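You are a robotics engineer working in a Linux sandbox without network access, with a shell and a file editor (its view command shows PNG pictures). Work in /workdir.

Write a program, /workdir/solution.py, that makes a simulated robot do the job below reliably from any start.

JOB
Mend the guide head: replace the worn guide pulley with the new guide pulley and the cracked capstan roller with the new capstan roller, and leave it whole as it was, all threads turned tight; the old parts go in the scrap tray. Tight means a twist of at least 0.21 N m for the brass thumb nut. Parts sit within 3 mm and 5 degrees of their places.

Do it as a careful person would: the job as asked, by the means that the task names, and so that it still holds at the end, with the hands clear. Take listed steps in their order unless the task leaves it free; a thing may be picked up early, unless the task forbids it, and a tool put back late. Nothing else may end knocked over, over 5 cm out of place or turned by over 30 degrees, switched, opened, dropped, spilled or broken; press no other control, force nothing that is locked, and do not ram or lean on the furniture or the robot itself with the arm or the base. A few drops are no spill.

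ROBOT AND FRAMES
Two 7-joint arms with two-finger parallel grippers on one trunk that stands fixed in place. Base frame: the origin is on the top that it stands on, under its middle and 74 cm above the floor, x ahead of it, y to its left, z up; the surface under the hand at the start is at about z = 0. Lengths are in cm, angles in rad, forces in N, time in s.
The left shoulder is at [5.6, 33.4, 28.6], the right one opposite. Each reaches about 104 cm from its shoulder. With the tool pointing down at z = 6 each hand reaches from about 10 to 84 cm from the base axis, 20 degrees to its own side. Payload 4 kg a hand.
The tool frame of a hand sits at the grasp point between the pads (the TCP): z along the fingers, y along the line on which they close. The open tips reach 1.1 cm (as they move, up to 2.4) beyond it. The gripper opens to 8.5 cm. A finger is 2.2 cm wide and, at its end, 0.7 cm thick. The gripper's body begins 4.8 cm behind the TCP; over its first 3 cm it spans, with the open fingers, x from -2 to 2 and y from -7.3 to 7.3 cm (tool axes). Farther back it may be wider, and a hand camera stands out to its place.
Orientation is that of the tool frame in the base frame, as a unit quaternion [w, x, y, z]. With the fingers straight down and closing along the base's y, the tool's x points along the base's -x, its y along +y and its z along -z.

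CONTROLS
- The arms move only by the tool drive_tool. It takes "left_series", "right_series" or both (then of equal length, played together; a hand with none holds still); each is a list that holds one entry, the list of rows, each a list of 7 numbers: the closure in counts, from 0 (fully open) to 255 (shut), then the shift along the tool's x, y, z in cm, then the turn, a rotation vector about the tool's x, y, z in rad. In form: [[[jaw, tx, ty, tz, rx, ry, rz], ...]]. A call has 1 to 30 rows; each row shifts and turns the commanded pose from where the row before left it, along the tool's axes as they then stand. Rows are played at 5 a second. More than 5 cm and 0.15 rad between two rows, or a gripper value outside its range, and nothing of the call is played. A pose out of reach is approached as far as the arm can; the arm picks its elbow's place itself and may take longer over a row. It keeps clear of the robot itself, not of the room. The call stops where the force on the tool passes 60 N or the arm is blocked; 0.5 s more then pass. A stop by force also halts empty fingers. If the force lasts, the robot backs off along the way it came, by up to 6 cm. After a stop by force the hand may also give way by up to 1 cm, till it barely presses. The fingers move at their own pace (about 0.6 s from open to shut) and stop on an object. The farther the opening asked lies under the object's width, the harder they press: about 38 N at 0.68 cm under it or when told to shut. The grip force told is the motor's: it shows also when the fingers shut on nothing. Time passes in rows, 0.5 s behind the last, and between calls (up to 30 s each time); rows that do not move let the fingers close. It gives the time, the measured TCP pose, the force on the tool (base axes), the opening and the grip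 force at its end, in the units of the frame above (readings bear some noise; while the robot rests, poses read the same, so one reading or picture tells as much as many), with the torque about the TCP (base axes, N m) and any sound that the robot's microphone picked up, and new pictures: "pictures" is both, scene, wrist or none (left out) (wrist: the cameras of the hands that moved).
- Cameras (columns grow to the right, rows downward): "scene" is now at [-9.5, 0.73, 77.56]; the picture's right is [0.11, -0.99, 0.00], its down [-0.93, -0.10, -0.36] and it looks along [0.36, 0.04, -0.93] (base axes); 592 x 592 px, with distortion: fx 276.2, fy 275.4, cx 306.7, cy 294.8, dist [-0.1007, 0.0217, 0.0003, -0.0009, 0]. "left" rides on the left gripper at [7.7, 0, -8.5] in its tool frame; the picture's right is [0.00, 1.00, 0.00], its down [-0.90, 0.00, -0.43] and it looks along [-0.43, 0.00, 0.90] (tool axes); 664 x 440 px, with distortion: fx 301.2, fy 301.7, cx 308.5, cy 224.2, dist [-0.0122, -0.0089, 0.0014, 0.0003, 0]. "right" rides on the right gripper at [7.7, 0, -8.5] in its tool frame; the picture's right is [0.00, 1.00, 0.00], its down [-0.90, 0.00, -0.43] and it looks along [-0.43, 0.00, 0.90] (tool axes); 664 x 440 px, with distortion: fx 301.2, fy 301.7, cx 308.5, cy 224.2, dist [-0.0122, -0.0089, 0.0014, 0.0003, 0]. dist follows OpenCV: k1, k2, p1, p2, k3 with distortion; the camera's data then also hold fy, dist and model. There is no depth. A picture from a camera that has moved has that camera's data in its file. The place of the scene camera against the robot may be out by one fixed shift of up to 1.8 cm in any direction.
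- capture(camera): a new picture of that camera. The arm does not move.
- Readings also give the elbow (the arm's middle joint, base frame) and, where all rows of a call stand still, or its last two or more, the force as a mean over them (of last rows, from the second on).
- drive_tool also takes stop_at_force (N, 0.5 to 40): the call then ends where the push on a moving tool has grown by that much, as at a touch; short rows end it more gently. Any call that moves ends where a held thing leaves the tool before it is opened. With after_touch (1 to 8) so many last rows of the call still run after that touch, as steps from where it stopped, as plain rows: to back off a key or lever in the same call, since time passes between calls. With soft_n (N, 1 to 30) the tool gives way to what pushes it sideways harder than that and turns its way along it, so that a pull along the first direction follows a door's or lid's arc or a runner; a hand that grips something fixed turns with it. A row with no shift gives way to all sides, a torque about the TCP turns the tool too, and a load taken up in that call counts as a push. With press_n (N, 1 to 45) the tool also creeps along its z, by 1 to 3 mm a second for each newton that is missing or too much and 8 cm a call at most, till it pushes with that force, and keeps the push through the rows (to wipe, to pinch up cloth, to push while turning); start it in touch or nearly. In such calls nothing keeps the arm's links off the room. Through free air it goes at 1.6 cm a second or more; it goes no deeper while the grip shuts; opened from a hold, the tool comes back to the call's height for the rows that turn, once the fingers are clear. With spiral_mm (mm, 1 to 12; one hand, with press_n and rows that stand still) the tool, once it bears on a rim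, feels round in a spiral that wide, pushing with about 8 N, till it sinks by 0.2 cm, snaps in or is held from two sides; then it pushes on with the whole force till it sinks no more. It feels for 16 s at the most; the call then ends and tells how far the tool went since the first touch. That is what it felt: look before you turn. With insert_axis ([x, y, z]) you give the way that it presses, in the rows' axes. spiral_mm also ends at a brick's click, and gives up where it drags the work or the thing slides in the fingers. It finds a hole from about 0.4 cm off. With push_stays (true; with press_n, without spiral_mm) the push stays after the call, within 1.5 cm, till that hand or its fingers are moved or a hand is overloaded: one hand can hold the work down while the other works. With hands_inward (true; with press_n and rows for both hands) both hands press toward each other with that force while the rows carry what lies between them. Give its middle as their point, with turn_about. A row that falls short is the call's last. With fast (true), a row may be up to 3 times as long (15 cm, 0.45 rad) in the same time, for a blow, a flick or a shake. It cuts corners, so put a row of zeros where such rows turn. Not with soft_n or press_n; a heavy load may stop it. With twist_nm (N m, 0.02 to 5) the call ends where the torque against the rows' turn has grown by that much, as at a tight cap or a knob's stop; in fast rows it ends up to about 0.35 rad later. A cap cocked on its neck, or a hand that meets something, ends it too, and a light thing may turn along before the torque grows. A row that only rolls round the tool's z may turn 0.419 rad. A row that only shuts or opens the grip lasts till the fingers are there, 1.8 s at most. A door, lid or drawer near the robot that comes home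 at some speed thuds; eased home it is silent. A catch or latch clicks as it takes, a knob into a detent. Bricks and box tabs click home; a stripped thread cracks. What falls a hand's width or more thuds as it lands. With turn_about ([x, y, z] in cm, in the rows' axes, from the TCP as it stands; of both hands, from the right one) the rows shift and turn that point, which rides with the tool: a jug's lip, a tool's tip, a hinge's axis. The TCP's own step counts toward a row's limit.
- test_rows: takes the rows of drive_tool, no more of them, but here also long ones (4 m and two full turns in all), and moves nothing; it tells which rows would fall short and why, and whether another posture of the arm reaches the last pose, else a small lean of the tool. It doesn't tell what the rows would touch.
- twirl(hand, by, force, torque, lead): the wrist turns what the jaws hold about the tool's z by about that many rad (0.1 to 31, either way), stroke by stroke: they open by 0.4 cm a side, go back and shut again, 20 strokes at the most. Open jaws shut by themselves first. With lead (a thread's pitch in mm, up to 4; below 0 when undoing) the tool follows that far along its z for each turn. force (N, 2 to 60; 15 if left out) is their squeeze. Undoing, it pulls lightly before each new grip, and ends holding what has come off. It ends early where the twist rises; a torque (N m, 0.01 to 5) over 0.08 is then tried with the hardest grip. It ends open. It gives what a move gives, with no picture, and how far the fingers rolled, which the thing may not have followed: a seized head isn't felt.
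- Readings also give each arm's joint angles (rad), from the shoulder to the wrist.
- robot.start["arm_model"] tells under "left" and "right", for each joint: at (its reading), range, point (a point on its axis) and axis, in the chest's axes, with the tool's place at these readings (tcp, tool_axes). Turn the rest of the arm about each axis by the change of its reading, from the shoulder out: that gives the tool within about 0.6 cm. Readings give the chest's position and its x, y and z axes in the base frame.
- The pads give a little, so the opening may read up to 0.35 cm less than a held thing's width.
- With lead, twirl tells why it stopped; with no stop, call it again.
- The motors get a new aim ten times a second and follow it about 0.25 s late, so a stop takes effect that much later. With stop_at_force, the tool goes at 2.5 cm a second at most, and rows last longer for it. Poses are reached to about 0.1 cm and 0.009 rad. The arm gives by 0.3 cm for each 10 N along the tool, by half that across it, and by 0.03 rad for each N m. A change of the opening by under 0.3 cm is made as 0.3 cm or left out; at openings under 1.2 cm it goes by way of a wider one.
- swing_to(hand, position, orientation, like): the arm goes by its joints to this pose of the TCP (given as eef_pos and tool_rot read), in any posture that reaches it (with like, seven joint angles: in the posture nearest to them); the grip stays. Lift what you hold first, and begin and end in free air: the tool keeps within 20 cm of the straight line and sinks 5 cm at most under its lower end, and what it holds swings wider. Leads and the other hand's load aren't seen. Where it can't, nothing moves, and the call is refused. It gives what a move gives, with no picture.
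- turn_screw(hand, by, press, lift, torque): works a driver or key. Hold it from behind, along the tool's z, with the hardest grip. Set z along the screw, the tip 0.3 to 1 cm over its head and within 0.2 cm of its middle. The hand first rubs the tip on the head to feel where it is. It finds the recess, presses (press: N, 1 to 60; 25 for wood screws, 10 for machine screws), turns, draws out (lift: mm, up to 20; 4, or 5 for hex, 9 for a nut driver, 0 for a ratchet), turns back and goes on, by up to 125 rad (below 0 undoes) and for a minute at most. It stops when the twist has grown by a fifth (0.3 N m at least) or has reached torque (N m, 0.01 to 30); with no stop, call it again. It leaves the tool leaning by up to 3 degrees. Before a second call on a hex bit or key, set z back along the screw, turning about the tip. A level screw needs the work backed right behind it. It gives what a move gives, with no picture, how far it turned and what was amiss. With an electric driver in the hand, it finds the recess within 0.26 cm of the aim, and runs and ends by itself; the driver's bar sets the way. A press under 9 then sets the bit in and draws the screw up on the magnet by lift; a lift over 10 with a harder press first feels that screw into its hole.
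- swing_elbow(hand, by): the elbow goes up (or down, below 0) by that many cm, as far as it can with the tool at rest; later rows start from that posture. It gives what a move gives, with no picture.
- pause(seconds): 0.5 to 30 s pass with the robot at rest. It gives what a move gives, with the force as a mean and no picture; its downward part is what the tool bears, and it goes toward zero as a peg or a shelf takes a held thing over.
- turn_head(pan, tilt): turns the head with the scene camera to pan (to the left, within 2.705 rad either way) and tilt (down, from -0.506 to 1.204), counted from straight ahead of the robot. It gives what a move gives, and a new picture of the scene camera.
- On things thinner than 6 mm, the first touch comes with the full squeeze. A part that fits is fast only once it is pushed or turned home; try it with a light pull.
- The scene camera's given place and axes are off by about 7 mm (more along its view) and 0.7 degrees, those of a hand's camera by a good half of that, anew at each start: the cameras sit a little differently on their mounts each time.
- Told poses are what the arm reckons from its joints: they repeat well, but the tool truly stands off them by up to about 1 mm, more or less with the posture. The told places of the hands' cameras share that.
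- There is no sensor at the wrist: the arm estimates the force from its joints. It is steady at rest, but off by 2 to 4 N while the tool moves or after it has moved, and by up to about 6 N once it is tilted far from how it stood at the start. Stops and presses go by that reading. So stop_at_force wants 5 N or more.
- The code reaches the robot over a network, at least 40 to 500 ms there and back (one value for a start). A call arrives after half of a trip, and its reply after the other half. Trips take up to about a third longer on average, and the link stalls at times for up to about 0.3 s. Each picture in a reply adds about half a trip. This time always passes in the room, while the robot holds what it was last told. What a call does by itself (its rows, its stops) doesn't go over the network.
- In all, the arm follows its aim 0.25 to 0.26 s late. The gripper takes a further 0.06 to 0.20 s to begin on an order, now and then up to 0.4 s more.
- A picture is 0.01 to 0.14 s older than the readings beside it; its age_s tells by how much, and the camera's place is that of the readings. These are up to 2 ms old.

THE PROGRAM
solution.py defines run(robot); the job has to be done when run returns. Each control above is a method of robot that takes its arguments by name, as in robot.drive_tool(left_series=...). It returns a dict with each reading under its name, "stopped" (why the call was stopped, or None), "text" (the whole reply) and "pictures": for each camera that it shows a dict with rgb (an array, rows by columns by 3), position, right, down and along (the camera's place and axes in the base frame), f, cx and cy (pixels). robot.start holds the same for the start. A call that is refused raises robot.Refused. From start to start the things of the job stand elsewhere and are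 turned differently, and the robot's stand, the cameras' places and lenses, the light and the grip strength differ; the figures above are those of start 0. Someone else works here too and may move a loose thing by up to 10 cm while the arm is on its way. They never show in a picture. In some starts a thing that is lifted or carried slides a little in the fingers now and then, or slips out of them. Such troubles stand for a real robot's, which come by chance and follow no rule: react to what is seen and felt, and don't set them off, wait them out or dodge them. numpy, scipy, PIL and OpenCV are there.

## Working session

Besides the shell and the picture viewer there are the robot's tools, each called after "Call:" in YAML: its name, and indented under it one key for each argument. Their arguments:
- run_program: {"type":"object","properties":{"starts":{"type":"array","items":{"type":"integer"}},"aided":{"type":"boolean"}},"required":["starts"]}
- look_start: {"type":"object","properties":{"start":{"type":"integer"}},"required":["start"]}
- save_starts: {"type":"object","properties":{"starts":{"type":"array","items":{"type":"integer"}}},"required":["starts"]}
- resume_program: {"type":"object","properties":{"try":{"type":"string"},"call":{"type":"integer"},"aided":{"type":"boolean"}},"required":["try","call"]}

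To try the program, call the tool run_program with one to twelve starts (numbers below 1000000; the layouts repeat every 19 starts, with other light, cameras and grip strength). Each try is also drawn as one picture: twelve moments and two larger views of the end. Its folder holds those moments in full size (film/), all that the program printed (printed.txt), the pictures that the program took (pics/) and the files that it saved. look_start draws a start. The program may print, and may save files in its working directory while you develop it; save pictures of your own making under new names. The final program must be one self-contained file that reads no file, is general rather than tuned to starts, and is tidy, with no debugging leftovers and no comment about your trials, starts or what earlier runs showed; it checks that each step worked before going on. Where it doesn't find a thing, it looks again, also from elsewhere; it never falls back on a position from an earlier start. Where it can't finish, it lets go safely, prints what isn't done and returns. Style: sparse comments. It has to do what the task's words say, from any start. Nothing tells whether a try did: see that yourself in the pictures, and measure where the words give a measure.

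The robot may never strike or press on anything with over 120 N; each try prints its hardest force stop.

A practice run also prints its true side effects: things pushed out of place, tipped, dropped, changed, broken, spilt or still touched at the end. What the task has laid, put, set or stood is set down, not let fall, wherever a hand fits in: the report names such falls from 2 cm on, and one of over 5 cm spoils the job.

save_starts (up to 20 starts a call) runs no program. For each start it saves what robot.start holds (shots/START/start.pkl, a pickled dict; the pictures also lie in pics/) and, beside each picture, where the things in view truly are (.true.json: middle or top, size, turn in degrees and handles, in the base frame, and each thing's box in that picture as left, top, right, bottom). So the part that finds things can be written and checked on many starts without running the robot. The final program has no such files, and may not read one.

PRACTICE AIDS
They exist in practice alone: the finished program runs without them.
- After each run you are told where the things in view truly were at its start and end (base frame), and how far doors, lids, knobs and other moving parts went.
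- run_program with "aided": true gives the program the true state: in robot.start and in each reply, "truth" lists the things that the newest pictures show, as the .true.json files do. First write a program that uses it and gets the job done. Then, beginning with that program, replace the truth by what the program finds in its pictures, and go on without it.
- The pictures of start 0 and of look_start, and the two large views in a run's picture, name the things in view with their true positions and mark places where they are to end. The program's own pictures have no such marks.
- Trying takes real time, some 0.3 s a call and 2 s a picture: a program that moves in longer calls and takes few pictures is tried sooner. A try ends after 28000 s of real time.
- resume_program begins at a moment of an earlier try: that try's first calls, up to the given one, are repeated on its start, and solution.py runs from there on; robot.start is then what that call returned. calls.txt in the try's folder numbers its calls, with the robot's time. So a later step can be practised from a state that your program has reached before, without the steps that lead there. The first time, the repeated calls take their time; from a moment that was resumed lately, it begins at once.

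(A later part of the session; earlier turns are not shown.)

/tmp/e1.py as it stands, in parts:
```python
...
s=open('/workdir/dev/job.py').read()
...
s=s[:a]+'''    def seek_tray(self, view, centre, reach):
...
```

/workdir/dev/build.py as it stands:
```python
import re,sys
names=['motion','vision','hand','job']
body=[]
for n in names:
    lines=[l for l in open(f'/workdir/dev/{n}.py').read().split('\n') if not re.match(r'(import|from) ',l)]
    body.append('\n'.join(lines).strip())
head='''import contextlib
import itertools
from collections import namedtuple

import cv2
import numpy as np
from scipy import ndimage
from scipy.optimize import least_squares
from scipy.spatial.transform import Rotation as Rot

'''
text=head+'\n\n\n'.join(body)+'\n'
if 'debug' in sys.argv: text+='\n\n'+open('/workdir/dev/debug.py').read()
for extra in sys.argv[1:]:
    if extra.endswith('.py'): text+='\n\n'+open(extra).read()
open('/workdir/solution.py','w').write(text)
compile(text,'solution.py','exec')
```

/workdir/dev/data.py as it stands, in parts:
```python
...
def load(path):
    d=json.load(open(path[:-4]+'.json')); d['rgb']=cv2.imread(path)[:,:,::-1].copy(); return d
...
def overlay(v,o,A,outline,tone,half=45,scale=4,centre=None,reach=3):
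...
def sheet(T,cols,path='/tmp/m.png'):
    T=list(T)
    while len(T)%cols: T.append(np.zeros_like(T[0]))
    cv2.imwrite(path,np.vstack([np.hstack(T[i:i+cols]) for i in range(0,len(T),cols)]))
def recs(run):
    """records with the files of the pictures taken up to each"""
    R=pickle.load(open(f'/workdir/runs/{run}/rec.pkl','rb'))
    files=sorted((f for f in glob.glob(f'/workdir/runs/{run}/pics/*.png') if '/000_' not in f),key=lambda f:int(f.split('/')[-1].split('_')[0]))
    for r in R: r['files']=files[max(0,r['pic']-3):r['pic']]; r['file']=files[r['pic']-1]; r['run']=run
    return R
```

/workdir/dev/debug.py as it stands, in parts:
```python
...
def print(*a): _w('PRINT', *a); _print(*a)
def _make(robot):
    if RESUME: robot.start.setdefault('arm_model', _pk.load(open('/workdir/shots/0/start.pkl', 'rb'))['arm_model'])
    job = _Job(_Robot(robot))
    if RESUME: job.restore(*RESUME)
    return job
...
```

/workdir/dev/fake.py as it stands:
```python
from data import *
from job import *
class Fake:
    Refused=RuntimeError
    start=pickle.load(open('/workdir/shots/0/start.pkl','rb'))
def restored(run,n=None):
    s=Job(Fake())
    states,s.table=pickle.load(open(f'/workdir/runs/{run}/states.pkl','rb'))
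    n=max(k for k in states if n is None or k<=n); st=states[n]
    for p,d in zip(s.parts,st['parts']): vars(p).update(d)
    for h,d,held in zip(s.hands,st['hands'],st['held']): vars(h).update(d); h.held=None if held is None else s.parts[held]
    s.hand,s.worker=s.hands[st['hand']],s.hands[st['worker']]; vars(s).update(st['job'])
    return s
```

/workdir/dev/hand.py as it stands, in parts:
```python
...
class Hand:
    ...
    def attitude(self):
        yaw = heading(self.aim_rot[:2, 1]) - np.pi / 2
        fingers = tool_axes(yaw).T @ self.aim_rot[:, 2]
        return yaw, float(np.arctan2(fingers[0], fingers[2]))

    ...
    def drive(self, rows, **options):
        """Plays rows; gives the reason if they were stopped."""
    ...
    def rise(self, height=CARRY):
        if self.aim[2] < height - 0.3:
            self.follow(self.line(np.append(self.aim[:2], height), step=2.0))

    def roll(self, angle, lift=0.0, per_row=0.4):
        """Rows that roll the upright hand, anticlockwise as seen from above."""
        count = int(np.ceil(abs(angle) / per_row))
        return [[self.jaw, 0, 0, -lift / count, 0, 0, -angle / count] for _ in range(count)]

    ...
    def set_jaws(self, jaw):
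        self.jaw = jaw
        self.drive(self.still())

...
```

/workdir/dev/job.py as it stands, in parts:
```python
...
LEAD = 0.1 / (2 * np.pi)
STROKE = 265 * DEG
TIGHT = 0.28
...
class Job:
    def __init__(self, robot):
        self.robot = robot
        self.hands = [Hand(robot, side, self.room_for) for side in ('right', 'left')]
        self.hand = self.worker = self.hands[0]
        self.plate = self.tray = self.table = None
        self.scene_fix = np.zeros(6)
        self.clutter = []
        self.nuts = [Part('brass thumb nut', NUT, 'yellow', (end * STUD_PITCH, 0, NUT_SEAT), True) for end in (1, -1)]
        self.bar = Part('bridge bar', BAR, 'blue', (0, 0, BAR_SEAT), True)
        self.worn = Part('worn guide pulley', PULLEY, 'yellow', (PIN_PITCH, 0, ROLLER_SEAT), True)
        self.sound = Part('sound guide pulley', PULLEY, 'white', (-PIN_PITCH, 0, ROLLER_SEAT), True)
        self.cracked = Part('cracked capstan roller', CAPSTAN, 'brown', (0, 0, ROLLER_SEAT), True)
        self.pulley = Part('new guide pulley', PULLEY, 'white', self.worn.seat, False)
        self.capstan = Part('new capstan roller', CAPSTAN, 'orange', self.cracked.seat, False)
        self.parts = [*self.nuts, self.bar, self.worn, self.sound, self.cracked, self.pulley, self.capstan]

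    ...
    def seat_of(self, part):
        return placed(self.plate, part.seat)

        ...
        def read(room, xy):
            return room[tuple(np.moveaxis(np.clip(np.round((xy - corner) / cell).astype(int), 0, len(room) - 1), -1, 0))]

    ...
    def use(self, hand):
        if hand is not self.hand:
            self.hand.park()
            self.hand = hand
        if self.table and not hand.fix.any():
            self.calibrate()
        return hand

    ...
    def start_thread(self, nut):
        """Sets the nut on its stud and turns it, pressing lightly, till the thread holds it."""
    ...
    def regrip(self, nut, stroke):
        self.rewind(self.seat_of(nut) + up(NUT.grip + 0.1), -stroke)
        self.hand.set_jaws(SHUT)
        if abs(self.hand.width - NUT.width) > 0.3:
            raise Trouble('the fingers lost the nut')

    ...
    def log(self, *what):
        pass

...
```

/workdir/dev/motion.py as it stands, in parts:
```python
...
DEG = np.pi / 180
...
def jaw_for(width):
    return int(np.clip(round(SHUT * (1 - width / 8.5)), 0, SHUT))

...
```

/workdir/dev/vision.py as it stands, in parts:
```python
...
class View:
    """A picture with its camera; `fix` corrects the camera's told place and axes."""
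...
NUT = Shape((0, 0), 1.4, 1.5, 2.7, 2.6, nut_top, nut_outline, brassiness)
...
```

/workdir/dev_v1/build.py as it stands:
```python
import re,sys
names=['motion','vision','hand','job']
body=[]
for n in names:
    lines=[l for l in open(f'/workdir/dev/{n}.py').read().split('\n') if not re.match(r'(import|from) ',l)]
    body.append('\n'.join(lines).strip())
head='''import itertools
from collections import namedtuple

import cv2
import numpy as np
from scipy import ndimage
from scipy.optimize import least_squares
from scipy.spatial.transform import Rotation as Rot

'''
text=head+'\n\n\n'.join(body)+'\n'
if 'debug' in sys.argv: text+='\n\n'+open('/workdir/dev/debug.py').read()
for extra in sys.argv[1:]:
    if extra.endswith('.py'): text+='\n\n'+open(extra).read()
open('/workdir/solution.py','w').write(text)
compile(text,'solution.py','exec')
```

```bash
cd /workdir && for r in 039_start90 039_start96; do grep -B14 -A22 "did not catch" runs/$r/log.txt | sed 's/brass thumb nut/nut/; s/  */ /g' | cut -c1-170; echo ------; done
```

```text
[354 739s] grip right turn -45.00 lean 0.00 along 0 open 4.70 room 2.66 cost 0.09
[356 744s] spot nut True from z 9.56 [35.67 8.92 0. ] q 1.00 err [-0.03 0.12 -0.05] tilt 0 yaw 76.0
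[358 745s] spot nut True from z 4.86 [35.67 8.93 0. ] q 1.00 err [-0.03 0.13 -0.05] tilt 0 yaw 76.0
[360 748s] spot nut True from z 2.60 [35.65 8.9 0. ] q 1.00 err [-0.05 0.1 -0.05] tilt 0 yaw 76.0
[364 757s] inspect True [ 0.2 -0.05 2.64] was [-0.02 -0. 2.64] tilt [-0.72 0.65] q 0.98 w 2.76 err [-0.18 -0.07 0.02] tilt 0 yaw -121.0
[369 763s] touch True 5.38 [-0. -0. 0.78] [0.1 0.1 1.4]
[370 764s] press 5.32 [-0.2 -0.8 4.5]
[372 773s] first 5.31 [ 0.13 -0. 0.71] [-0.4 1.2 3.6] [30.01, -4.99, 48.8]
[373 774s] pull 0.20 0.50 0.00
[374 776s] pull 0.40 -0.50 0.25
[375 778s] pull 0.70 -0.70 0.54
[376 780s] pull 1.10 -1.10 0.94
[377 782s] pull 1.60 -0.40 1.44
[378 784s] pull 2.20 -1.20 2.04
PRINT screw_on nut: the thread did not catch
[378 784s] RECOVER
[380 789s] plate [26.01 14.77] 264.28 seat moved [-0.05 0.08]
[382 794s] inspect True [ 0.18 -0.08 2.64] was [ 0.2 -0.05 2.64] tilt [5.39 0.65] q 0.85 w 2.69 err [-0.06 -0.03 0.02] tilt 5 yaw -111.0
[383 794s] set_down [12.51 11.77 0. ] 264.28 lean 5.40 []
[385 800s] inspect True [ 0.13 -0.09 2.64] was [ 0.18 -0.08 2.64] tilt [ 4.52 -0.45] q 1.00 w 2.69 err [-0.12 0.08 0.07] tilt 1 yaw 131.0
[391 811s] spot nut True from z 12.00 [12.41 11.8 0. ] q 1.00 err [-0.19 0.1 -0.05] tilt 0 yaw 131.0
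[393 813s] spot nut True from z 20.01 [12.45 11.84 0. ] q 1.00 err [-0.15 0.14 -0.05] tilt 0 yaw 131.0
[394 813s] grip right turn 0.00 lean 0.00 along 0 open 4.70 room 4.29 cost 0.00
[396 817s] spot nut True from z 9.58 [12.41 11.81 0. ] q 1.00 err [-0.19 0.11 -0.05] tilt 0 yaw 131.0
[398 819s] spot nut False from z 4.87 [12.41 11.81 0. ]
PRINT screw_on nut: it is not where it was seen
[398 819s] RECOVER
[402 824s] plate [26.04 14.73] 264.26 seat moved [ 0.03 -0.04]
[404 828s] spot nut True from z 19.97 [18.51 18.1 0. ] q 0.07 err [-0.09 0. -0.05] tilt 0 yaw 135.0
[405 828s] grip right turn -90.00 lean 0.00 along 0 open 4.70 room 2.13 cost 0.25
[407 832s] spot nut True from z 9.56 [18.56 18.11 0. ] q 1.00 err [-0.04 0.01 -0.05] tilt 0 yaw 135.0
[409 834s] spot nut True from z 4.95 [18.54 18.13 0. ] q 1.00 err [-0.06 0.03 -0.05] tilt 0 yaw 135.0
[411 837s] spot nut True from z 2.60 [18.57 18.1 0. ] q 1.00 err [-0.03 0. -0.05] tilt 0 yaw 135.0
[415 847s] inspect True [ 0.15 -0.1 2.57] was [-0.02 0. 2.57] tilt [-0.57 0.56] q 0.93 w 2.71 err [-0.18 -0.02 0.02] tilt 0 yaw -16.0
[420 853s] touch True 5.37 [ 0.01 -0.07 0.77] [-0.8 1.1 -0.3]
[421 854s] press 5.14 [-1.4 0.6 0.6]
[423 863s] first 5.03 [ 0.11 -0.21 0.43] [ 1.1 -0.6 -0.8] [29.6, -4.69, 48.91]
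------
[392 762s] grip right turn 0.00 lean 0.00 along 0 open 4.70 room 7.39 cost 0.00
[394 764s] spot nut True from z 9.62 [16.74 14.64 0. ] q 1.00 err [-0.06 -0.16 -0.05] tilt 0 yaw -16.0
[396 766s] spot nut True from z 4.79 [16.7 14.67 0. ] q 1.00 err [-0.1 -0.13 -0.05] tilt 0 yaw -16.0
[398 769s] spot nut True from z 2.66 [16.67 14.71 0. ] q 0.98 err [-0.13 -0.09 -0.05] tilt 0 yaw -16.0
[402 777s] inspect True [ 0.17 -0.02 2.69] was [0.05 0. 2.69] tilt [-1.32 -0.42] q 0.95 w 2.76 err [-0.3 -0.3 0.01] tilt 1 yaw 103.0
[407 783s] touch True 5.28 [-0.03 -0.02 0.68] [-2.5 2.8 1.6]
[408 784s] press 5.28 [-4.1 1.5 4.8]
[410 792s] first 5.30 [ 0.26 -0.12 0.7 ] [ 0.4 -1.1 4. ] [35.3, -10.81, 49.09]
[411 794s] pull 0.20 1.00 0.00
[412 795s] pull 0.40 -1.40 0.06
[413 797s] pull 0.70 -0.60 0.45
[414 799s] pull 1.10 -0.20 0.81
[415 801s] pull 1.60 -0.20 1.35
[416 803s] pull 2.20 -0.10 1.94
PRINT screw_on nut: the thread did not catch
[416 803s] RECOVER
[418 808s] plate [32.16 9.74] 254.42 seat moved [ 0.06 -0.01]
[420 813s] inspect True [ 0.16 -0.03 2.69] was [ 0.17 -0.02 2.69] tilt [ 1.45 -0.24] q 0.88 w 2.76 err [-0.33 -0.21 0.02] tilt 4 yaw 103.0
[425 819s] touch True 5.20 [-0.02 0.02 0.61] [-1.8 0.9 -1.1]
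[426 820s] press 5.20 [-2. 0.2 2.1]
[428 828s] first 5.14 [ 0.22 -0.01 0.54] [1.2 0.4 2. ] [34.71, -9.81, 48.7]
[429 830s] pull 0.20 -1.50 0.00
[430 832s] pull 0.40 -3.80 -0.01
[431 833s] pull 0.70 -6.60 0.01
[432 835s] pull 1.10 -10.90 0.43
[437 850s] spin [-0.06 0.24 2.89] [-2.8 4.5 3.4] [10.11, 3.3, 49.51] 40.10
[441 862s] spin [-0.05 0.24 2.86] [-0.3 6.7 3.3] [7.5, 5.41, 45.7] 40.70
[445 874s] spin [-0.02 0.19 2.8 ] [1.1 4.2 3.1] [9.31, 3.91, 48.58] 40.70
[449 886s] spin [-0.04 0.12 2.73] [-0.7 3.5 3.1] [9.79, 3.5, 49.21] 40.80
[453 898s] spin [-0.04 0.17 2.83] [ 0.3 -0.3 4.8] [9.3, 4.01, 48.4] 40.40
[457 910s] spin [-0.06 0.17 2.82] [-0.4 3.9 3.9] [7.2, 5.69, 45.11] 41.10
[461 922s] spin [-0.07 0.2 2.87] [-0.6 0.9 4. ] [7.28, 5.61, 45.4] 40.50
[465 929s] test 25.00 [0. 0.01 2.7 ] [ 2.3 2.8 -0.2] False [35.7, -10.38, 48.02]
 # 470 938.30 stopped in row 2 (right hand): the torque grew by the amount asked; the commanded pose is now the measured one [34.8, 19.36, 7.3] [33.03, 65.15, 37.98]
[470 938s] test 0.57 [-0.05 -0.01 2.7 ] [-2.3 1.7 1.3] True [38.8, -11.31, 43.71]
 # 475 946.60 stopped in row 3 (right hand): the torque grew by the amount asked; the commanded pose is now the measured one [34.85, 19.3, 7.3] [33.03, 65.15, 37.98]
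[475 947s] test 7.24 [ 0. -0.07 2.7 ] [-3. 2.1 0.8] True [39.01, -11.4, 43.31]
------
```

```bash
cd /workdir && dev/L 039_start93 | grep -B16 -A16 "did not go home"; echo -----; dev/L 039_start95 | grep -A45 "slipped out" | cut -c1-160
```

```text
[254 461s] spot bridge bar False from z 19.96 [42.07 18.88 0. ]
[276 502s] study bridge bar [45.23 24.5 0. ] 3 True q 1.00 [46.32 26.37 0.5 ] [0. 0. 1.] fallen False err [ 0.02 -0.03 0. ] tilt 0 yaw -120.0
[277 502s] spot cracked capstan roller True from z 30.01 [28.59 26.26 0.4 ] q 1.00 err [-0.01 0.06 0. ] tilt 0 yaw -90.0
[279 502s] grip left turn 0.00 lean 0.00 along 0 open 4.40 room 7.21 cost 2.50
[289 517s] set_down [42.03 19.13 0. ] 240.22 lean -0.06 []
[291 523s] inspect True [-0.01 0.06 2.59] was [-0.03 -0. 2.55] tilt [0.15 0.02] q 0.94 w 2.39 err [0.07 0.02 0. ] tilt 0 yaw 60.0
[297 532s] spot bridge bar True from z 17.03 [42.04 19.11 0. ] q 1.00 err [-0.06 0.01 0. ] tilt 0 yaw 60.0
[301 547s] spot bridge bar True from z 19.77 [42.07 18.97 0. ] q 0.92 err [-0.03 -0.13 0. ] tilt 0 yaw 60.0
[302 547s] spot worn guide pulley True from z 19.77 [23.13 21.59 0.4 ] q 0.60 err [ 0.13 -0.01 0. ] tilt 0 yaw -90.0
[302 547s] spot cracked capstan roller True from z 19.77 [28.74 26.14 0.4 ] q 1.00 err [ 0.14 -0.06 0. ] tilt 0 yaw -90.0
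[303 547s] grip right turn 0.00 lean 0.00 along 0 open 4.40 room 3.19 cost 0.00
[313 559s] inspect True [-0.03 -0.05 2.7 ] was [0.06 0. 2.53] tilt [ 0.21 -0.51] q 0.94 w 2.39 err [-0.08 -0.1 -0.08] tilt 1 yaw 90.0
[317 562s] hover [ 0.02 -0.06 2.07]
[318 564s] push 1.51 [-0.3 0.3 1.3] stopped in row 6 (right hand): the force on the tool changed by as much as was asked; the commanded pose now lies on the row's line, a
[319 564s] inspect True [-0.01 -0.01 2.66] was [-0.03 -0.05 2.7 ] tilt [-0.05 -0.43] q 0.94 w 2.39 err [-0.04 -0.17 -0.05] tilt 0 yaw 90.0
[319 564s] seated [ 0.03 -0.11 1.55] 0.15
PRINT mount bridge bar: it did not go home
[319 564s] RECOVER
[326 570s] inspect True [-0.04 -0.03 2.68] was [-0.01 -0.01 2.66] tilt [-0.02 -0.46] q 0.93 w 2.39 err [-0.04 -0.1 -0.11] tilt 0 yaw 91.0
[330 574s] hover [-0. 0.04 2.07]
[331 578s] push -0.09 [-0.3 0.2 3. ] stopped in row 16 (right hand): the force on the tool changed by as much as was asked; the commanded pose now lies on the row's line,
[332 578s] inspect True [-0.02 -0.03 2.63] was [-0.04 -0.03 2.68] tilt [ 0.05 -0.81] q 0.93 w 2.39 err [-0.06 -0.11 -0.04] tilt 0 yaw 91.0
[332 578s] seated [ 0.03 0.02 -0.04] 0.40
[340 585s] seat error [ 0.07 0.03 -0.06]
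[340 585s] check bridge bar True q 0.87 err [-0.15 -0.15 0. ] tilt 0 yaw 91.0
[340 585s] STEP screw a thumb nut tight
[344 589s] spot nut True from z 20.00 [ 36.01 -10.66 0. ] q 1.00 err [-0.09 -0.06 -0.05] tilt 0 yaw 45.0
[345 589s] grip right turn 45.00 lean 0.00 along 0 open 4.70 room 2.77 cost 0.09
[355 600s] inspect True [ 0.07 -0.03 2.6 ] was [ 0.01 -0. 2.6 ] tilt [-1.36 0.42] q 0.97 w 2.76 err [-0.14 -0.09 -0.01] tilt 0 yaw 92.0
[360 605s] touch True 5.39 [-0.05 0.02 0.79] [ 0.3 -0.1 0.6]
[361 606s] press 5.21 [ 1.3 -0.2 1.6]
[363 614s] first 5.16 [ 0.02 -0.02 0.56] [ 0.9 1.1 -1.7] [13.69, -17.79, 67.1]
[398 695s] test 25.00 [-0.07 -0. 2.71] [-1.1 1.3 2.2] False [20.9, -23.2, 66.69]
-----
PRINT set_aside nut: it slipped out of the fingers
[103 299s] RECOVER
[115 319s] study nut [18.93 14.21 0. ] 6 False q 0.28 err [ 7.43 6.71 -0.05] tilt 180 yaw -118.0
[124 336s] study nut [11.8 8.05 0. ] 3 True q 0.80 [11.47 7.57 0.8 ] [ 0.03 0.02 -1. ] fallen True err [-0.03 0.07 -0. ] tilt 180 yaw -118.0
[125 336s] grip right turn -15.00 lean -35.00 along 0 open 4.70 room 2.60 cost 5.63
[132 355s] set_down [15.51 14.03 0. ] 300.08 lean 53.41 []
 ! 133 drive_tool [0.197, 0.929, -0.922, 2.213, 1.45, -0.206, -0.143] [16.2, 12.99, 12.66]
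 ! 134 drive_tool [0.387, 1.063, -0.6, 2.204, 1.134, -0.445, 0.3] [16.19, 13.02, 3.82]
 ! 135 drive_tool [0.398, 1.091, -0.579, 2.199, 1.121, -0.468, 0.335] [16.16, 13.06, 2.9]
 ! 136 drive_tool [0.398, 1.091, -0.579, 2.199, 1.121, -0.468, 0.337] [16.16, 13.06, 2.89]
 ! 137 drive_tool [0.283, 0.955, -0.778, 2.222, 1.248, -0.311, 0.101] [16.14, 13.06, 9.63]
 ! 138 drive_tool [0.218, 0.935, -0.888, 2.222, 1.337, -0.232, -0.019] [16.11, 13.07, 11.97]
 ! 140 swing_to [0.771, 0.328, -0.021, 1.225, 0.007, 1.59, 0.157] [37.74, -1.14, 38.02]
[151 400s] study nut [14.94 14.81 0. ] 3 True q 0.83 [15.09 14.65 1.41] [-0.5 0.87 -0.01] fallen True err [-0.01 0.05 0.01] tilt 90 yaw -150.0
[154 400s] grip right turn 180.00 lean -15.00 along 0 open 4.70 room 3.76 cost 2.81
[161 420s] set_down [15.51 14.03 0. ] 300.08 lean 60.00 []
 ! 162 drive_tool [0.033, 1.229, -1.161, 2.234, 0.007, -0.077, 1.477] [16.07, 13.05, 12.64]
 ! 163 drive_tool [0.063, 1.478, -1.023, 2.189, 0.049, -0.171, 1.679] [16.01, 13.06, 3.13]
 ! 164 drive_tool [0.059, 1.508, -1.011, 2.18, 0.073, -0.176, 1.691] [16.04, 13.06, 2.17]
 ! 165 drive_tool [0.061, 1.508, -1.011, 2.18, 0.073, -0.176, 1.691] [16.04, 13.05, 2.17]
 ! 166 drive_tool [0.049, 1.309, -1.115, 2.234, -0.01, -0.124, 1.578] [15.93, 13.03, 9.63]
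 ! 167 drive_tool [0.037, 1.25, -1.155, 2.238, -0.035, -0.093, 1.543] [15.93, 13.07, 12.0]
 ! 169 swing_to [0.757, 0.33, -0.037, 1.225, 0.009, 1.587, 1.222] [37.83, -1.2, 37.98]
[180 461s] study nut [15.72 14.19 0. ] 3 True q 0.64 [15.92 13.89 1.47] [-0.1 0.63 -0.77] fallen True err [ 0.02 -0.11 0.67] tilt 0 yaw 142.0
[181 461s] grip right turn 180.00 lean 0.00 along 0 open 4.70 room 6.13 cost 4.91
[188 480s] set_down [15.51 14.03 0. ] 300.08 lean 50.32 []
 ! 189 drive_tool [0.175, 0.99, -1.079, 2.196, -0.22, -0.019, 1.497] [15.73, 13.67, 12.68]
 ! 190 drive_tool [0.232, 1.244, -0.956, 2.19, -0.082, -0.194, 1.571] [15.68, 13.75, 3.42]
 ! 191 drive_tool [0.236, 1.265, -0.948, 2.187, -0.07, -0.206, 1.576] [15.68, 13.72, 2.64]
 ! 192 drive_tool [0.236, 1.265, -0.948, 2.187, -0.07, -0.206, 1.576] [15.68, 13.72, 2.64]
 ! 193 drive_tool [0.201, 1.068, -1.033, 2.201, -0.138, -0.084, 1.48] [15.76, 13.72, 9.64]
 ! 194 drive_tool [0.18, 1.011, -1.068, 2.194, -0.157, -0.03, 1.449] [15.75, 13.71, 11.96]
 ! 196 swing_to [0.761, 0.326, -0.033, 1.229, 0.009, 1.585, 1.182] [37.76, -1.2, 38.01]
[207 520s] study nut [14.53 17.12 0. ] 3 True q 0.63 [14.81 16.92 1.46] [-0.47 0.41 -0.78] fallen True err [ 0.21 -0.08 0.66] tilt 0 yaw 160.0
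[208 520s] grip right turn 0.00 lean 15.00 along 0 open 4.70 room 5.56 cost 4.76
[217 535s] set_down [15.51 12.53 0. ] 330.08 lean -35.00 []
[234 571s] study nut [17.56 11.23 0. ] 3 True q 0.61 [17.66 10.91 1.46] [ 0.06 0.62 -0.78] fallen True err [ 0.06 -0.19 0.66] tilt 0 yaw -13.0
[235 571s] grip right turn 180.00 lean 0.00 along 0 open 4.70 room 4.50 cost 4.94
[242 589s] set_down [15.51 14.03 0. ] 300.08 lean 51.31 []
 ! 243 drive_tool [0.161, 1.011, -1.08, 2.206, 0.208, -0.04, 1.091] [15.79, 13.64, 12.68]
 ! 244 drive_tool [0.243, 1.223, -0.901, 2.197, 0.316, -0.211, 1.178] [15.81, 13.6, 3.39]
 ! 245 drive_tool [0.241, 1.251, -0.897, 2.19, 0.274, -0.218, 1.241] [15.87, 13.61, 2.57]
 ! 246 drive_tool [0.241, 1.251, -0.897, 2.19, 0.276, -0.218, 1.241] [15.87, 13.61, 2.57]
 ! 247 drive_tool [0.19, 1.077, -1.018, 2.211, 0.211, -0.101, 1.15] [15.87, 13.57, 9.6]
 ! 248 drive_tool [0.166, 1.023, -1.068, 2.206, 0.192, -0.051, 1.121] [15.87, 13.61, 12.04]
 ! 250 swing_to [0.764, 0.328, -0.024, 1.225, 0.005, 1.585, 0.92] [37.82, -1.14, 38.04]
```

```bash
cd /workdir && for r in 039_start90 039_start96; do grep -E "survey|plate \[|check |test |spin |first |STEP screw" runs/$r/log.txt | sed 's/brass thumb nut/nut/; s/  */ /g' | cut -c1-150 | awk 'NR==1{print} /STEP screw/{n++} n==1{print} n==2 && !d{print; if(/plate/) d=1}'; echo ------; done
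cat > /tmp/a.py <<'E'
import glob,re,numpy as np
np.set_printoptions(precision=2,suppress=True)
vec=lambda s: np.array([float(x) for x in s.split()])
for f in sorted(glob.glob('/workdir/runs/03[159]_start*/log.txt')):
    L=open(f).read().split('\n'); out=[]
    for i,l in enumerate(L):
        if '] touch' in l:
            ins=next(x for x in L[i::-1] if 'inspect' in x); m=re.search(r'err \[(.*?)\]',ins)
            chk=next((x for x in L[i:] if 'check brass' in x),None); first=next((x for x in L[i:] if '] first' in x),None)
            if not (m and chk and first): continue
            c=re.search(r'err \[(.*?)\]',chk)
            if not c: continue
            rel=vec(m[1])[:2]-vec(c[1])[:2]; hold=vec(re.search(r'\[(.*?)\]',ins[ins.index('inspect'):])[1])
            z=lambda x: vec(re.findall(r'\[(.*?)\]',x)[1])[2]
            out.append(f"{rel} {np.linalg.norm(rel):.2f} hold{hold[:2]} t{z(l):.2f} f{z(first):.2f}")
    print(f[14:25],' | '.join(out))
E
python3 /tmp/a.py
```

```text
[21 49s] survey [25.35 15.05 4.71] [26.78 40.56 3.12] [-0.85 0.49 1.03] [-0.31 -0.21 -0.16] worn [25.35 9.25 1.2 ] [35.89 19.72 0. ] [13.8 11.75 0. ]
[268 563s] STEP screw a thumb nut tight
[270 566s] plate [25.22 14.85] 269.84 seat moved [0.01 0. ]
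[291 601s] first 5.14 [0.16 0.03 0.54] [1.7 3.9 3.2] [19.4, -13.99, 63.7]
[299 620s] spin [-0.16 -0.09 2.53] [-0.9 -5.2 0.6] [-0.59, -1.1, 55.29] 45.80
[303 631s] spin [ 0.02 -0.03 2.52] [-1.8 -2.1 0.1] [-1.4, -0.31, 53.99] 46.00
[307 642s] spin [ 0.01 -0.06 2.54] [ 0. -5.1 0.2] [-1.61, -0.3, 53.91] 46.30
[311 655s] spin [-0.08 -0.08 2.6 ] [-0.5 -0.6 0.5] [-0.4, -1.3, 55.5] 46.20
[315 667s] spin [-0.04 -0.04 2.58] [-3. -3.7 1. ] [0.29, -1.7, 56.11] 45.60
[319 678s] spin [-0.15 -0.05 2.48] [-3.7 -1.3 0.7] [-1.0, -0.68, 54.61] 46.40
[323 690s] spin [-0.01 -0.03 2.56] [ 1. -0.8 0.6] [-1.78, 0.1, 53.4] 45.90
[327 698s] test 25.00 [ 0. -0.01 2.66] [-0.7 -0.6 1. ] False [22.48, -14.71, 62.7]
[332 707s] test 2.84 [-0.04 0.02 2.66] [-2. -0.4 0.7] True [36.48, -19.5, 54.28]
[337 717s] test 3.39 [-0.05 0. 2.63] [-0.4 -0.6 -0.6] True [41.29, -20.29, 47.62]
[342 726s] test 0.43 [-0.02 -0.06 2.64] [-0.2 0. 0.3] True [42.81, -20.38, 44.81]
[347 732s] plate [26.01 14.73] 264.25 seat moved [-0.19 -0.07]
[349 733s] check nut True q 1.00 err [-0.19 0.08 0.05] tilt 0 yaw 64.0
[349 733s] STEP screw a thumb nut tight
[351 736s] plate [26.04 14.69] 264.14 seat moved [ 0.05 -0.04]
------
[20 48s] survey [30.35 9.86 4.71] [30.67 34.47 3.14] [0.05 0.44 0.42] [0.36 0.41 0.44] worn [30.34 4.06 1.2 ] [ 16.63 -15.65 0. ] [ 28.1 -24.01 0. ]
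[307 596s] STEP screw a thumb nut tight
[309 598s] plate [29.88 9.95] 269.23 seat moved [-0.01 0.01]
[330 632s] first 5.18 [ 0.05 -0.03 0.58] [ 1.7 0.1 -0.3] [12.51, -10.29, 63.42]
[337 647s] spin [-0.09 0.14 2.73] [-3.8 0.9 3.3] [5.91, -3.61, 58.69] 41.30
[341 658s] spin [-0.03 0.17 2.74] [-3.3 1.6 3.4] [2.8, -0.09, 54.68] 41.00
[345 669s] spin [-0.07 0.1 2.79] [-1.1 1. 5. ] [3.3, -0.81, 55.6] 40.30
[349 680s] spin [-0.1 0.13 2.71] [-1.2 3.2 5.1] [3.82, -1.31, 56.21] 40.80
[353 691s] spin [-0.06 0.13 2.74] [-5. -0.8 4.9] [2.8, -0.19, 54.7] 40.90
[357 702s] spin [-0.13 0.12 2.73] [-1.2 0.3 4.3] [4.59, -2.1, 57.21] 40.90
[361 714s] spin [-0.06 -0.01 2.72] [-1.1 0. 5.6] [3.8, -1.0, 55.9] 40.60
[365 722s] test 25.00 [ 0.12 -0.12 2.6 ] [ 1.8 -0.9 1.6] False [24.9, -18.49, 63.28]
[370 730s] test 2.79 [-0.11 -0.01 2.63] [-3.2 2.1 1.5] True [36.9, -24.9, 56.0]
[375 739s] test 0.43 [-0.03 0.02 2.67] [0.7 0.4 0.8] True [43.41, -26.9, 46.99]
[380 748s] test 13.53 [ 0.01 -0. 2.65] [-1.5 0.1 0.6] True [44.72, -27.01, 43.9]
[385 754s] plate [32.11 9.69] 254.48 seat moved [-0.31 0.1 ]
[387 756s] check nut True q 1.00 err [-0.17 -0.25 0.05] tilt 0 yaw 37.0
[387 756s] STEP screw a thumb nut tight
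[389 758s] plate [32.12 9.75] 254.51 seat moved [0.01 0.06]
------
031_start57 [-0.01  0.02] 0.02 hold[ 0.1  -0.03] t0.61 f0.54 | [0.03 0.05] 0.06 hold[-0.05  0.04] t0.60 f0.51
031_start59 [0.   0.07] 0.07 hold[-0.09 -0.05] t0.83 f0.52 | [-0.04 -0.03] 0.05 hold[ 0.01 -0.07] t0.60 f0.52
031_start60 [0.06 0.02] 0.06 hold[-0.06 -0.04] t0.63 f0.54 | [-0.02  0.02] 0.03 hold[-0.11 -0.05] t0.58 f0.52
031_start62 [ 0.1  -0.01] 0.10 hold[0.07 0.12] t0.71 f0.61
031_start63 [0.   0.06] 0.06 hold[0.12 0.  ] t0.64 f0.57 | [-0.01  0.19] 0.19 hold[0.09 0.05] t0.63 f0.58
031_start66 
031_start70 [-0.03  0.  ] 0.03 hold[ 0.04 -0.02] t0.58 f0.49 | [0.02 0.06] 0.06 hold[0.05 0.03] t0.57 f0.52
031_start71 [-0.13  0.06] 0.14 hold[ 0.19 -0.07] t0.58 f0.53 | [-0.03  0.04] 0.05 hold[ 0.14 -0.03] t0.58 f0.54
031_start72 
031_start73 [-0.05 -0.07] 0.09 hold[ 0.04 -0.05] t0.81 f0.52 | [-0.02 -0.01] 0.02 hold[ 0.16 -0.02] t0.46 f0.40
031_start74 
031_start75 
035_start76 [0.06 0.19] 0.20 hold[0.01 0.02] t0.58 f0.53 | [0.08 0.19] 0.21 hold[-0.06 -0.01] t0.57 f0.47
035_start77 
035_start78 [0. 0.] 0.00 hold[-0.16  0.06] t0.84 f0.61 | [0.02 0.01] 0.02 hold[-0.14  0.05] t0.59 f0.51
035_start79 [-0.01 -0.03] 0.03 hold[-0.04  0.03] t0.57 f0.50 | [0.07 0.1 ] 0.12 hold[-0.13  0.11] t0.64 f0.50
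035_start80 [-0.06  0.07] 0.09 hold[-0.14 -0.01] t0.61 f0.51 | [0.05 0.07] 0.09 hold[-0.16 -0.03] t0.58 f0.50
035_start81 [0.05 0.08] 0.09 hold[-0.13 -0.01] t0.53 f0.42 | [-0.23 -0.01] 0.23 hold[0.08 0.02] t0.84 f0.68
035_start82 
035_start83 [-0.02  0.  ] 0.02 hold[-0.08  0.1 ] t0.58 f0.52 | [-0.02  0.06] 0.06 hold[-0.08  0.1 ] t0.59 f0.48
035_start84 [-0.1 -0.1] 0.14 hold[ 0.01 -0.08] t0.61 f0.53 | [0.12 0.1 ] 0.16 hold[ 0.   -0.05] t0.44 f0.34
035_start85 [ 0.   -0.04] 0.04 hold[-0.07  0.03] t0.59 f0.48 | [ 0.02 -0.03] 0.04 hold[-0.14 -0.03] t0.58 f0.49
035_start86 [0.01 0.02] 0.02 hold[-0.05  0.04] t0.61 f0.50 | [0.08 0.01] 0.08 hold[-0.1   0.06] t0.61 f0.52
035_start87 [0.03 0.01] 0.03 hold[0.04 0.05] t0.59 f0.53 | [0.04 0.04] 0.06 hold[-0.13  0.05] t0.73 f0.39
039_start82 [0.1  0.05] 0.11 hold[-0.11  0.06] t0.61 f0.48 | [ 0.02 -0.04] 0.04 hold[-0.05  0.05] t0.56 f0.47
039_start88 [-0.01  0.04] 0.04 hold[-0.11  0.01] t0.55 f0.50 | [0.01 0.03] 0.03 hold[-0.19  0.02] t0.62 f0.52
039_start89 [-0.04  0.04] 0.06 hold[-0.11 -0.06] t0.56 f0.48 | [ 0.02 -0.03] 0.04 hold[-0.09 -0.08] t0.61 f0.49
039_start90 [ 0.06 -0.09] 0.11 hold[ 0.16 -0.06] t0.63 f0.54 | [-0.03 -0.15] 0.15 hold[ 0.2  -0.05] t0.78 f0.71 | [-0.03 -0.1 ] 0.10 hold[ 0.15 -0.1 ] t0.77 f0.43
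039_start91 [-0.05 -0.02] 0.05 hold[ 0.05 -0.08] t0.61 f0.52 | [ 0.   -0.05] 0.05 hold[ 0.05 -0.09] t0.59 f0.52
039_start92 [ 0.02 -0.04] 0.04 hold[ 0.04 -0.09] t0.58 f0.46 | [0.06 0.08] 0.10 hold[ 0.07 -0.1 ] t0.62 f0.51
039_start93 [-0.09  0.04] 0.10 hold[ 0.07 -0.03] t0.79 f0.56 | [0.05 0.05] 0.07 hold[ 0.11 -0.05] t0.61 f0.49
039_start94 [ 0.07 -0.12] 0.14 hold[ 0.01 -0.04] t0.82 f0.62 | [ 0.01 -0.12] 0.12 hold[ 0.08 -0.03] t0.59 f0.51
039_start95 [-0.02 -0.01] 0.02 hold[-0.15 -0.05] t0.57 f0.50 | [-0.06 -0.02] 0.06 hold[-0.12 -0.02] t0.59 f0.49
039_start96 [ 0.1  -0.03] 0.10 hold[ 0.14 -0.08] t0.75 f0.58 | [-0.16 -0.12] 0.20 hold[ 0.17 -0.02] t0.68 f0.70 | [-0.19 -0.03] 0.19 hold[ 0.16 -0.03] t0.61 f0.54
039_start97 [0.03 0.04] 0.05 hold[-0.18  0.07] t0.60 f0.53 | [0.03 0.04] 0.05 hold[-0.17  0.05] t0.59 f0.50
039_start98 [0.13 0.  ] 0.13 hold[-0.13 -0.05] t0.62 f0.52 | [ 0.1  -0.02] 0.10 hold[-0.13 -0.02] t0.59 f0.49
```

```bash
cd /workdir && cat > /tmp/ex_t.py <<'E'
RESUME=('039_start96', 307)
def run(robot):
    s=_make(robot); h=s.use(s.worker); nut=s.nuts[0]
    def state(tag):
        s.robot.capture(camera=h.side)
        g=lambda n: min([t for t in s.robot.truth if t['name']==n and 'centre' in t] or [None],key=lambda t: t and np.linalg.norm(np.array(t['centre'])-s.seat_of(nut)))
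        b,n=g('bridge bar'),g(nut.name)
        print(tag,'bar',b and (b['centre'],b['yaw'],b['tilt']),'nut',n and (n['centre'],n['yaw']),'hand',round(h.attitude()[0]/DEG),h.pos.round(2),h.force,h.moment)
    s.start_thread(nut); state('started')
    while nut.raised > STROKE*LEAD:
        s.regrip(nut,STROKE); h.drive(h.roll(-STROKE,-STROKE*LEAD)); nut.raised-=STROKE*LEAD; state('spin')
    for k in range(4):
        s.regrip(nut,90*DEG); state('regrip')
        r=h.drive(h.roll(-25*DEG,per_row=0.1),twist_nm=TIGHT); state(f'test {bool(r)}')
        for j in range(2):
            h.drive(h.roll(-35*DEG,per_row=0.2)); state('roll')
    h.set_jaws(jaw_for(NUT.width+1.4)); h.rise()
E
python3 dev/build.py debug /tmp/ex_t.py
cat > /tmp/a.py <<'E'
from fake import *
R=[r for r in recs('039_start95') if r['what']=='study' and r['ok'] and r['name'].startswith('brass')]
T=[]
for r in R[2:4]:
    for f in r['files']:
        v=View(load(f),r['fix']); T.append(overlay(v,r['found'],r['axes'],NUT.body,NUT.tone,half=40,scale=5))
sheet(T,3)
E
dev/py /tmp/a.py
```

```text
(no output)
```

Call:
resume_program:
  try: "039_start96"
  call: 307
  aided: true

```text
start 96: the program ran to its end; ended at 764 s after 104 calls; force stops 0; side effects: none; picture: runs/040_start96/film.png
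truly, at the start (base frame, cm): guide pulley middle [30.5, 15.8, 2.3], turned -90.0 degrees; capstan roller middle [28.2, -24.4, 1.1], turned -176.0 degrees; guide pulley middle [16.7, -15.9, 1.1], turned 55.0 degrees; bridge bar middle [30.5, 10.0, 4.1], turned -90.0 degrees; brass thumb nut middle [30.5, 20.0, 5.3], turned -90.0 degrees; brass thumb nut middle [30.5, 0.0, 5.3], turned -90.0 degrees; worn guide pulley middle [30.5, 4.2, 2.3], turned -90.0 degrees; cracked capstan roller middle [30.5, 10.0, 2.3], turned -90.0 degrees; scrap tray top [31.0, 34.0, 0.4], turned -90.0 degrees; guide head plate middle [30.5, 10.0, 2.7], turned -90.0 degrees; leaflet middle [60.5, 2.3, 13.3], turned -78.0 degrees; scrap tray middle [31.0, 34.0, 1.8], turned -90.0 degrees; clamp knob middle [34.0, 56.5, 1.0], turned 0.0 degrees; brass collar middle [34.0, 65.5, 0.6], turned 0.0 degrees; leaflet middle [56.9, 80.0, 13.3], turned -90.0 degrees
truly, at the end (base frame, cm): guide pulley middle [30.0, 15.8, 2.3], turned -92.0 degrees; capstan roller middle [29.9, 10.0, 2.3], turned -177.0 degrees; guide pulley middle [29.9, 4.2, 2.3], turned 24.0 degrees; bridge bar middle [29.9, 10.0, 4.1], turned -91.0 degrees; brass thumb nut middle [16.8, 14.8, 0.8], turned -16.0 degrees; brass thumb nut middle [29.8, 0.0, 5.3], turned 43.0 degrees; worn guide pulley middle [28.4, 31.7, 1.5], turned -90.0 degrees; cracked capstan roller middle [33.9, 36.1, 1.5], turned -90.0 degrees; scrap tray top [31.0, 34.0, 0.4], turned -90.0 degrees; guide head plate middle [29.9, 10.0, 2.7], turned -91.0 degrees; leaflet middle [60.5, 2.3, 13.3], turned -78.0 degrees; scrap tray middle [31.0, 34.0, 1.8], turned -90.0 degrees; unpolished connector middle [24.0, 61.7, 3.6], turned -90.0 degrees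; unpolished connector middle [24.0, 58.5, 3.6], turned -90.0 degrees; brass collar middle [34.0, 65.5, 0.6], turned 0.0 degrees; unpolished connector middle [24.0, 55.3, 3.6], turned -90.0 degrees
29.66 -0.06  7.4 ] [-1.6  1.3  3.2] [-0.01 -0.01  0.08]
spin bar ([29.9, 10.0, 4.1], -91.0, 0) nut ([29.7, 0.0, 5.4], 18.0) hand 53 [29.7  -0.02  7.39] [-2.1  2.2  4.9] [-0.26 -0.09  0.01]
spin bar ([29.9, 10.0, 4.1], -91.0, 0) nut ([29.7, 0.0, 5.4], 114.0) hand 50 [29.64  0.05  7.37] [-2.3  0.6  2.6] [ 0.24 -0.11  0.06]
regrip bar ([29.8, 10.0, 4.1], -91.0, 0) nut ([29.7, 0.0, 5.4], 114.0) hand -137 [29.76 -0.04  7.32] [-0.4  0.5  3.4] [ 0.04 -0.16  0.  ]
test False bar ([29.8, 10.0, 4.1], -91.0, 0) nut ([29.7, 0.0, 5.4], 90.0) hand -162 [29.78 -0.08  7.32] [-0.3  1.7  3. ] [-0.27 -0.16  0.14]
roll bar ([29.8, 10.0, 4.1], -91.0, 0) nut ([29.7, 0.0, 5.3], 58.0) hand -197 [29.74 -0.13  7.32] [-1.6 -0.7  4. ] [-0.12 -0.42  0.37]
roll bar ([29.8, 10.0, 4.1], -91.0, 0) nut ([29.7, 0.0, 5.3], 48.0) hand -232 [29.68 -0.11  7.29] [-2.3 -1.9  1.2] [-0.14 -0.07  0.09]
regrip bar ([29.9, 10.0, 4.1], -91.0, 0) nut ([29.7, 0.0, 5.3], 48.0) hand -91 [29.71 -0.07  7.32] [-4.6 -0.3  0.3] [ 0.01 -0.18  0.24]
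test True bar ([29.9, 10.0, 4.1], -91.0, 0) nut ([29.7, 0.0, 5.3], 47.0) hand -91 [29.72 -0.05  7.31] [-2.7  1.8  0.6] [-0.19 -0.33 -0.01]
roll bar ([29.9, 10.0, 4.1], -91.0, 0) nut ([29.7, 0.0, 5.3], 46.0) hand -126 [29.75 -0.1   7.29] [0.3 1.2 1.6] [-0.16 -0.06  0.56]
roll bar ([29.9, 10.0, 4.1], -91.0, 0) nut ([29.7, 0.0, 5.3], 45.0) hand -161 [29.75 -0.09  7.28] [-1.5  0.7  1.9] [-0.02 -0.23  0.49]
regrip bar ([29.9, 10.0, 4.1], -91.0, 0) nut ([29.7, 0.0, 5.3], 45.0) hand -72 [29.67 -0.21  7.34] [-1.5  0.7  1.4] [-0.25  0.01  0.15]
test True bar ([29.9, 10.0, 4.1], -91.0, 0) nut ([29.7, 0.0, 5.3], 45.0) hand -92 [29.68 -0.1   7.33] [-1.2  1.8  0.9] [-0.01 -0.09  0.07]
roll bar ([29.9, 10.0, 4.1], -91.0, 0) nut ([29.7, 0.0, 5.3], 44.0) hand -127 [29.68 -0.23  7.31] [-2.7  0.8 -0.1] [-0.11 -0.35  0.57]
roll bar ([29.9, 10.0, 4.1], -91.0, 0) nut ([29.7, 0.0, 5.3], 44.0) hand -162 [29.69 -0.2   7.29] [-1.   0.5  0.7] [-0.13 -0.14  0.34]
regrip bar ([29.9, 10.0, 4.1], -91.0, 0) nut ([29.8, 0.0, 5.3], 44.0) hand -49 [29.66 -0.13  7.3 ] [-2.8 -2.4  3.2] [-0.07  0.07  0.1 ]
test True bar ([29.9, 10.0, 4.1], -91.0, 0) nut ([29.8, 0.0, 5.3], 44.0) hand -62 [29.66 -0.1   7.29] [-3.2  0.6  1.7] [ 0.15 -0.37 -0.22]
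roll bar ([29.9, 10.0, 4.1], -91.0, 0) nut ([29.8, 0.0, 5.3], 43.0) hand -97 [29.7  -0.15  7.27] [ 1.2  1.4 -0.5] [-0.14  0.01  0.67]
roll bar ([29.9, 10.0, 4.1], -91.0, 0) nut ([29.8, 0.0, 5.3], 43.0) hand -132 [29.69 -0.18  7.24] [0.5 2.5 0.7] [-0.21 -0.07  0.34]
```

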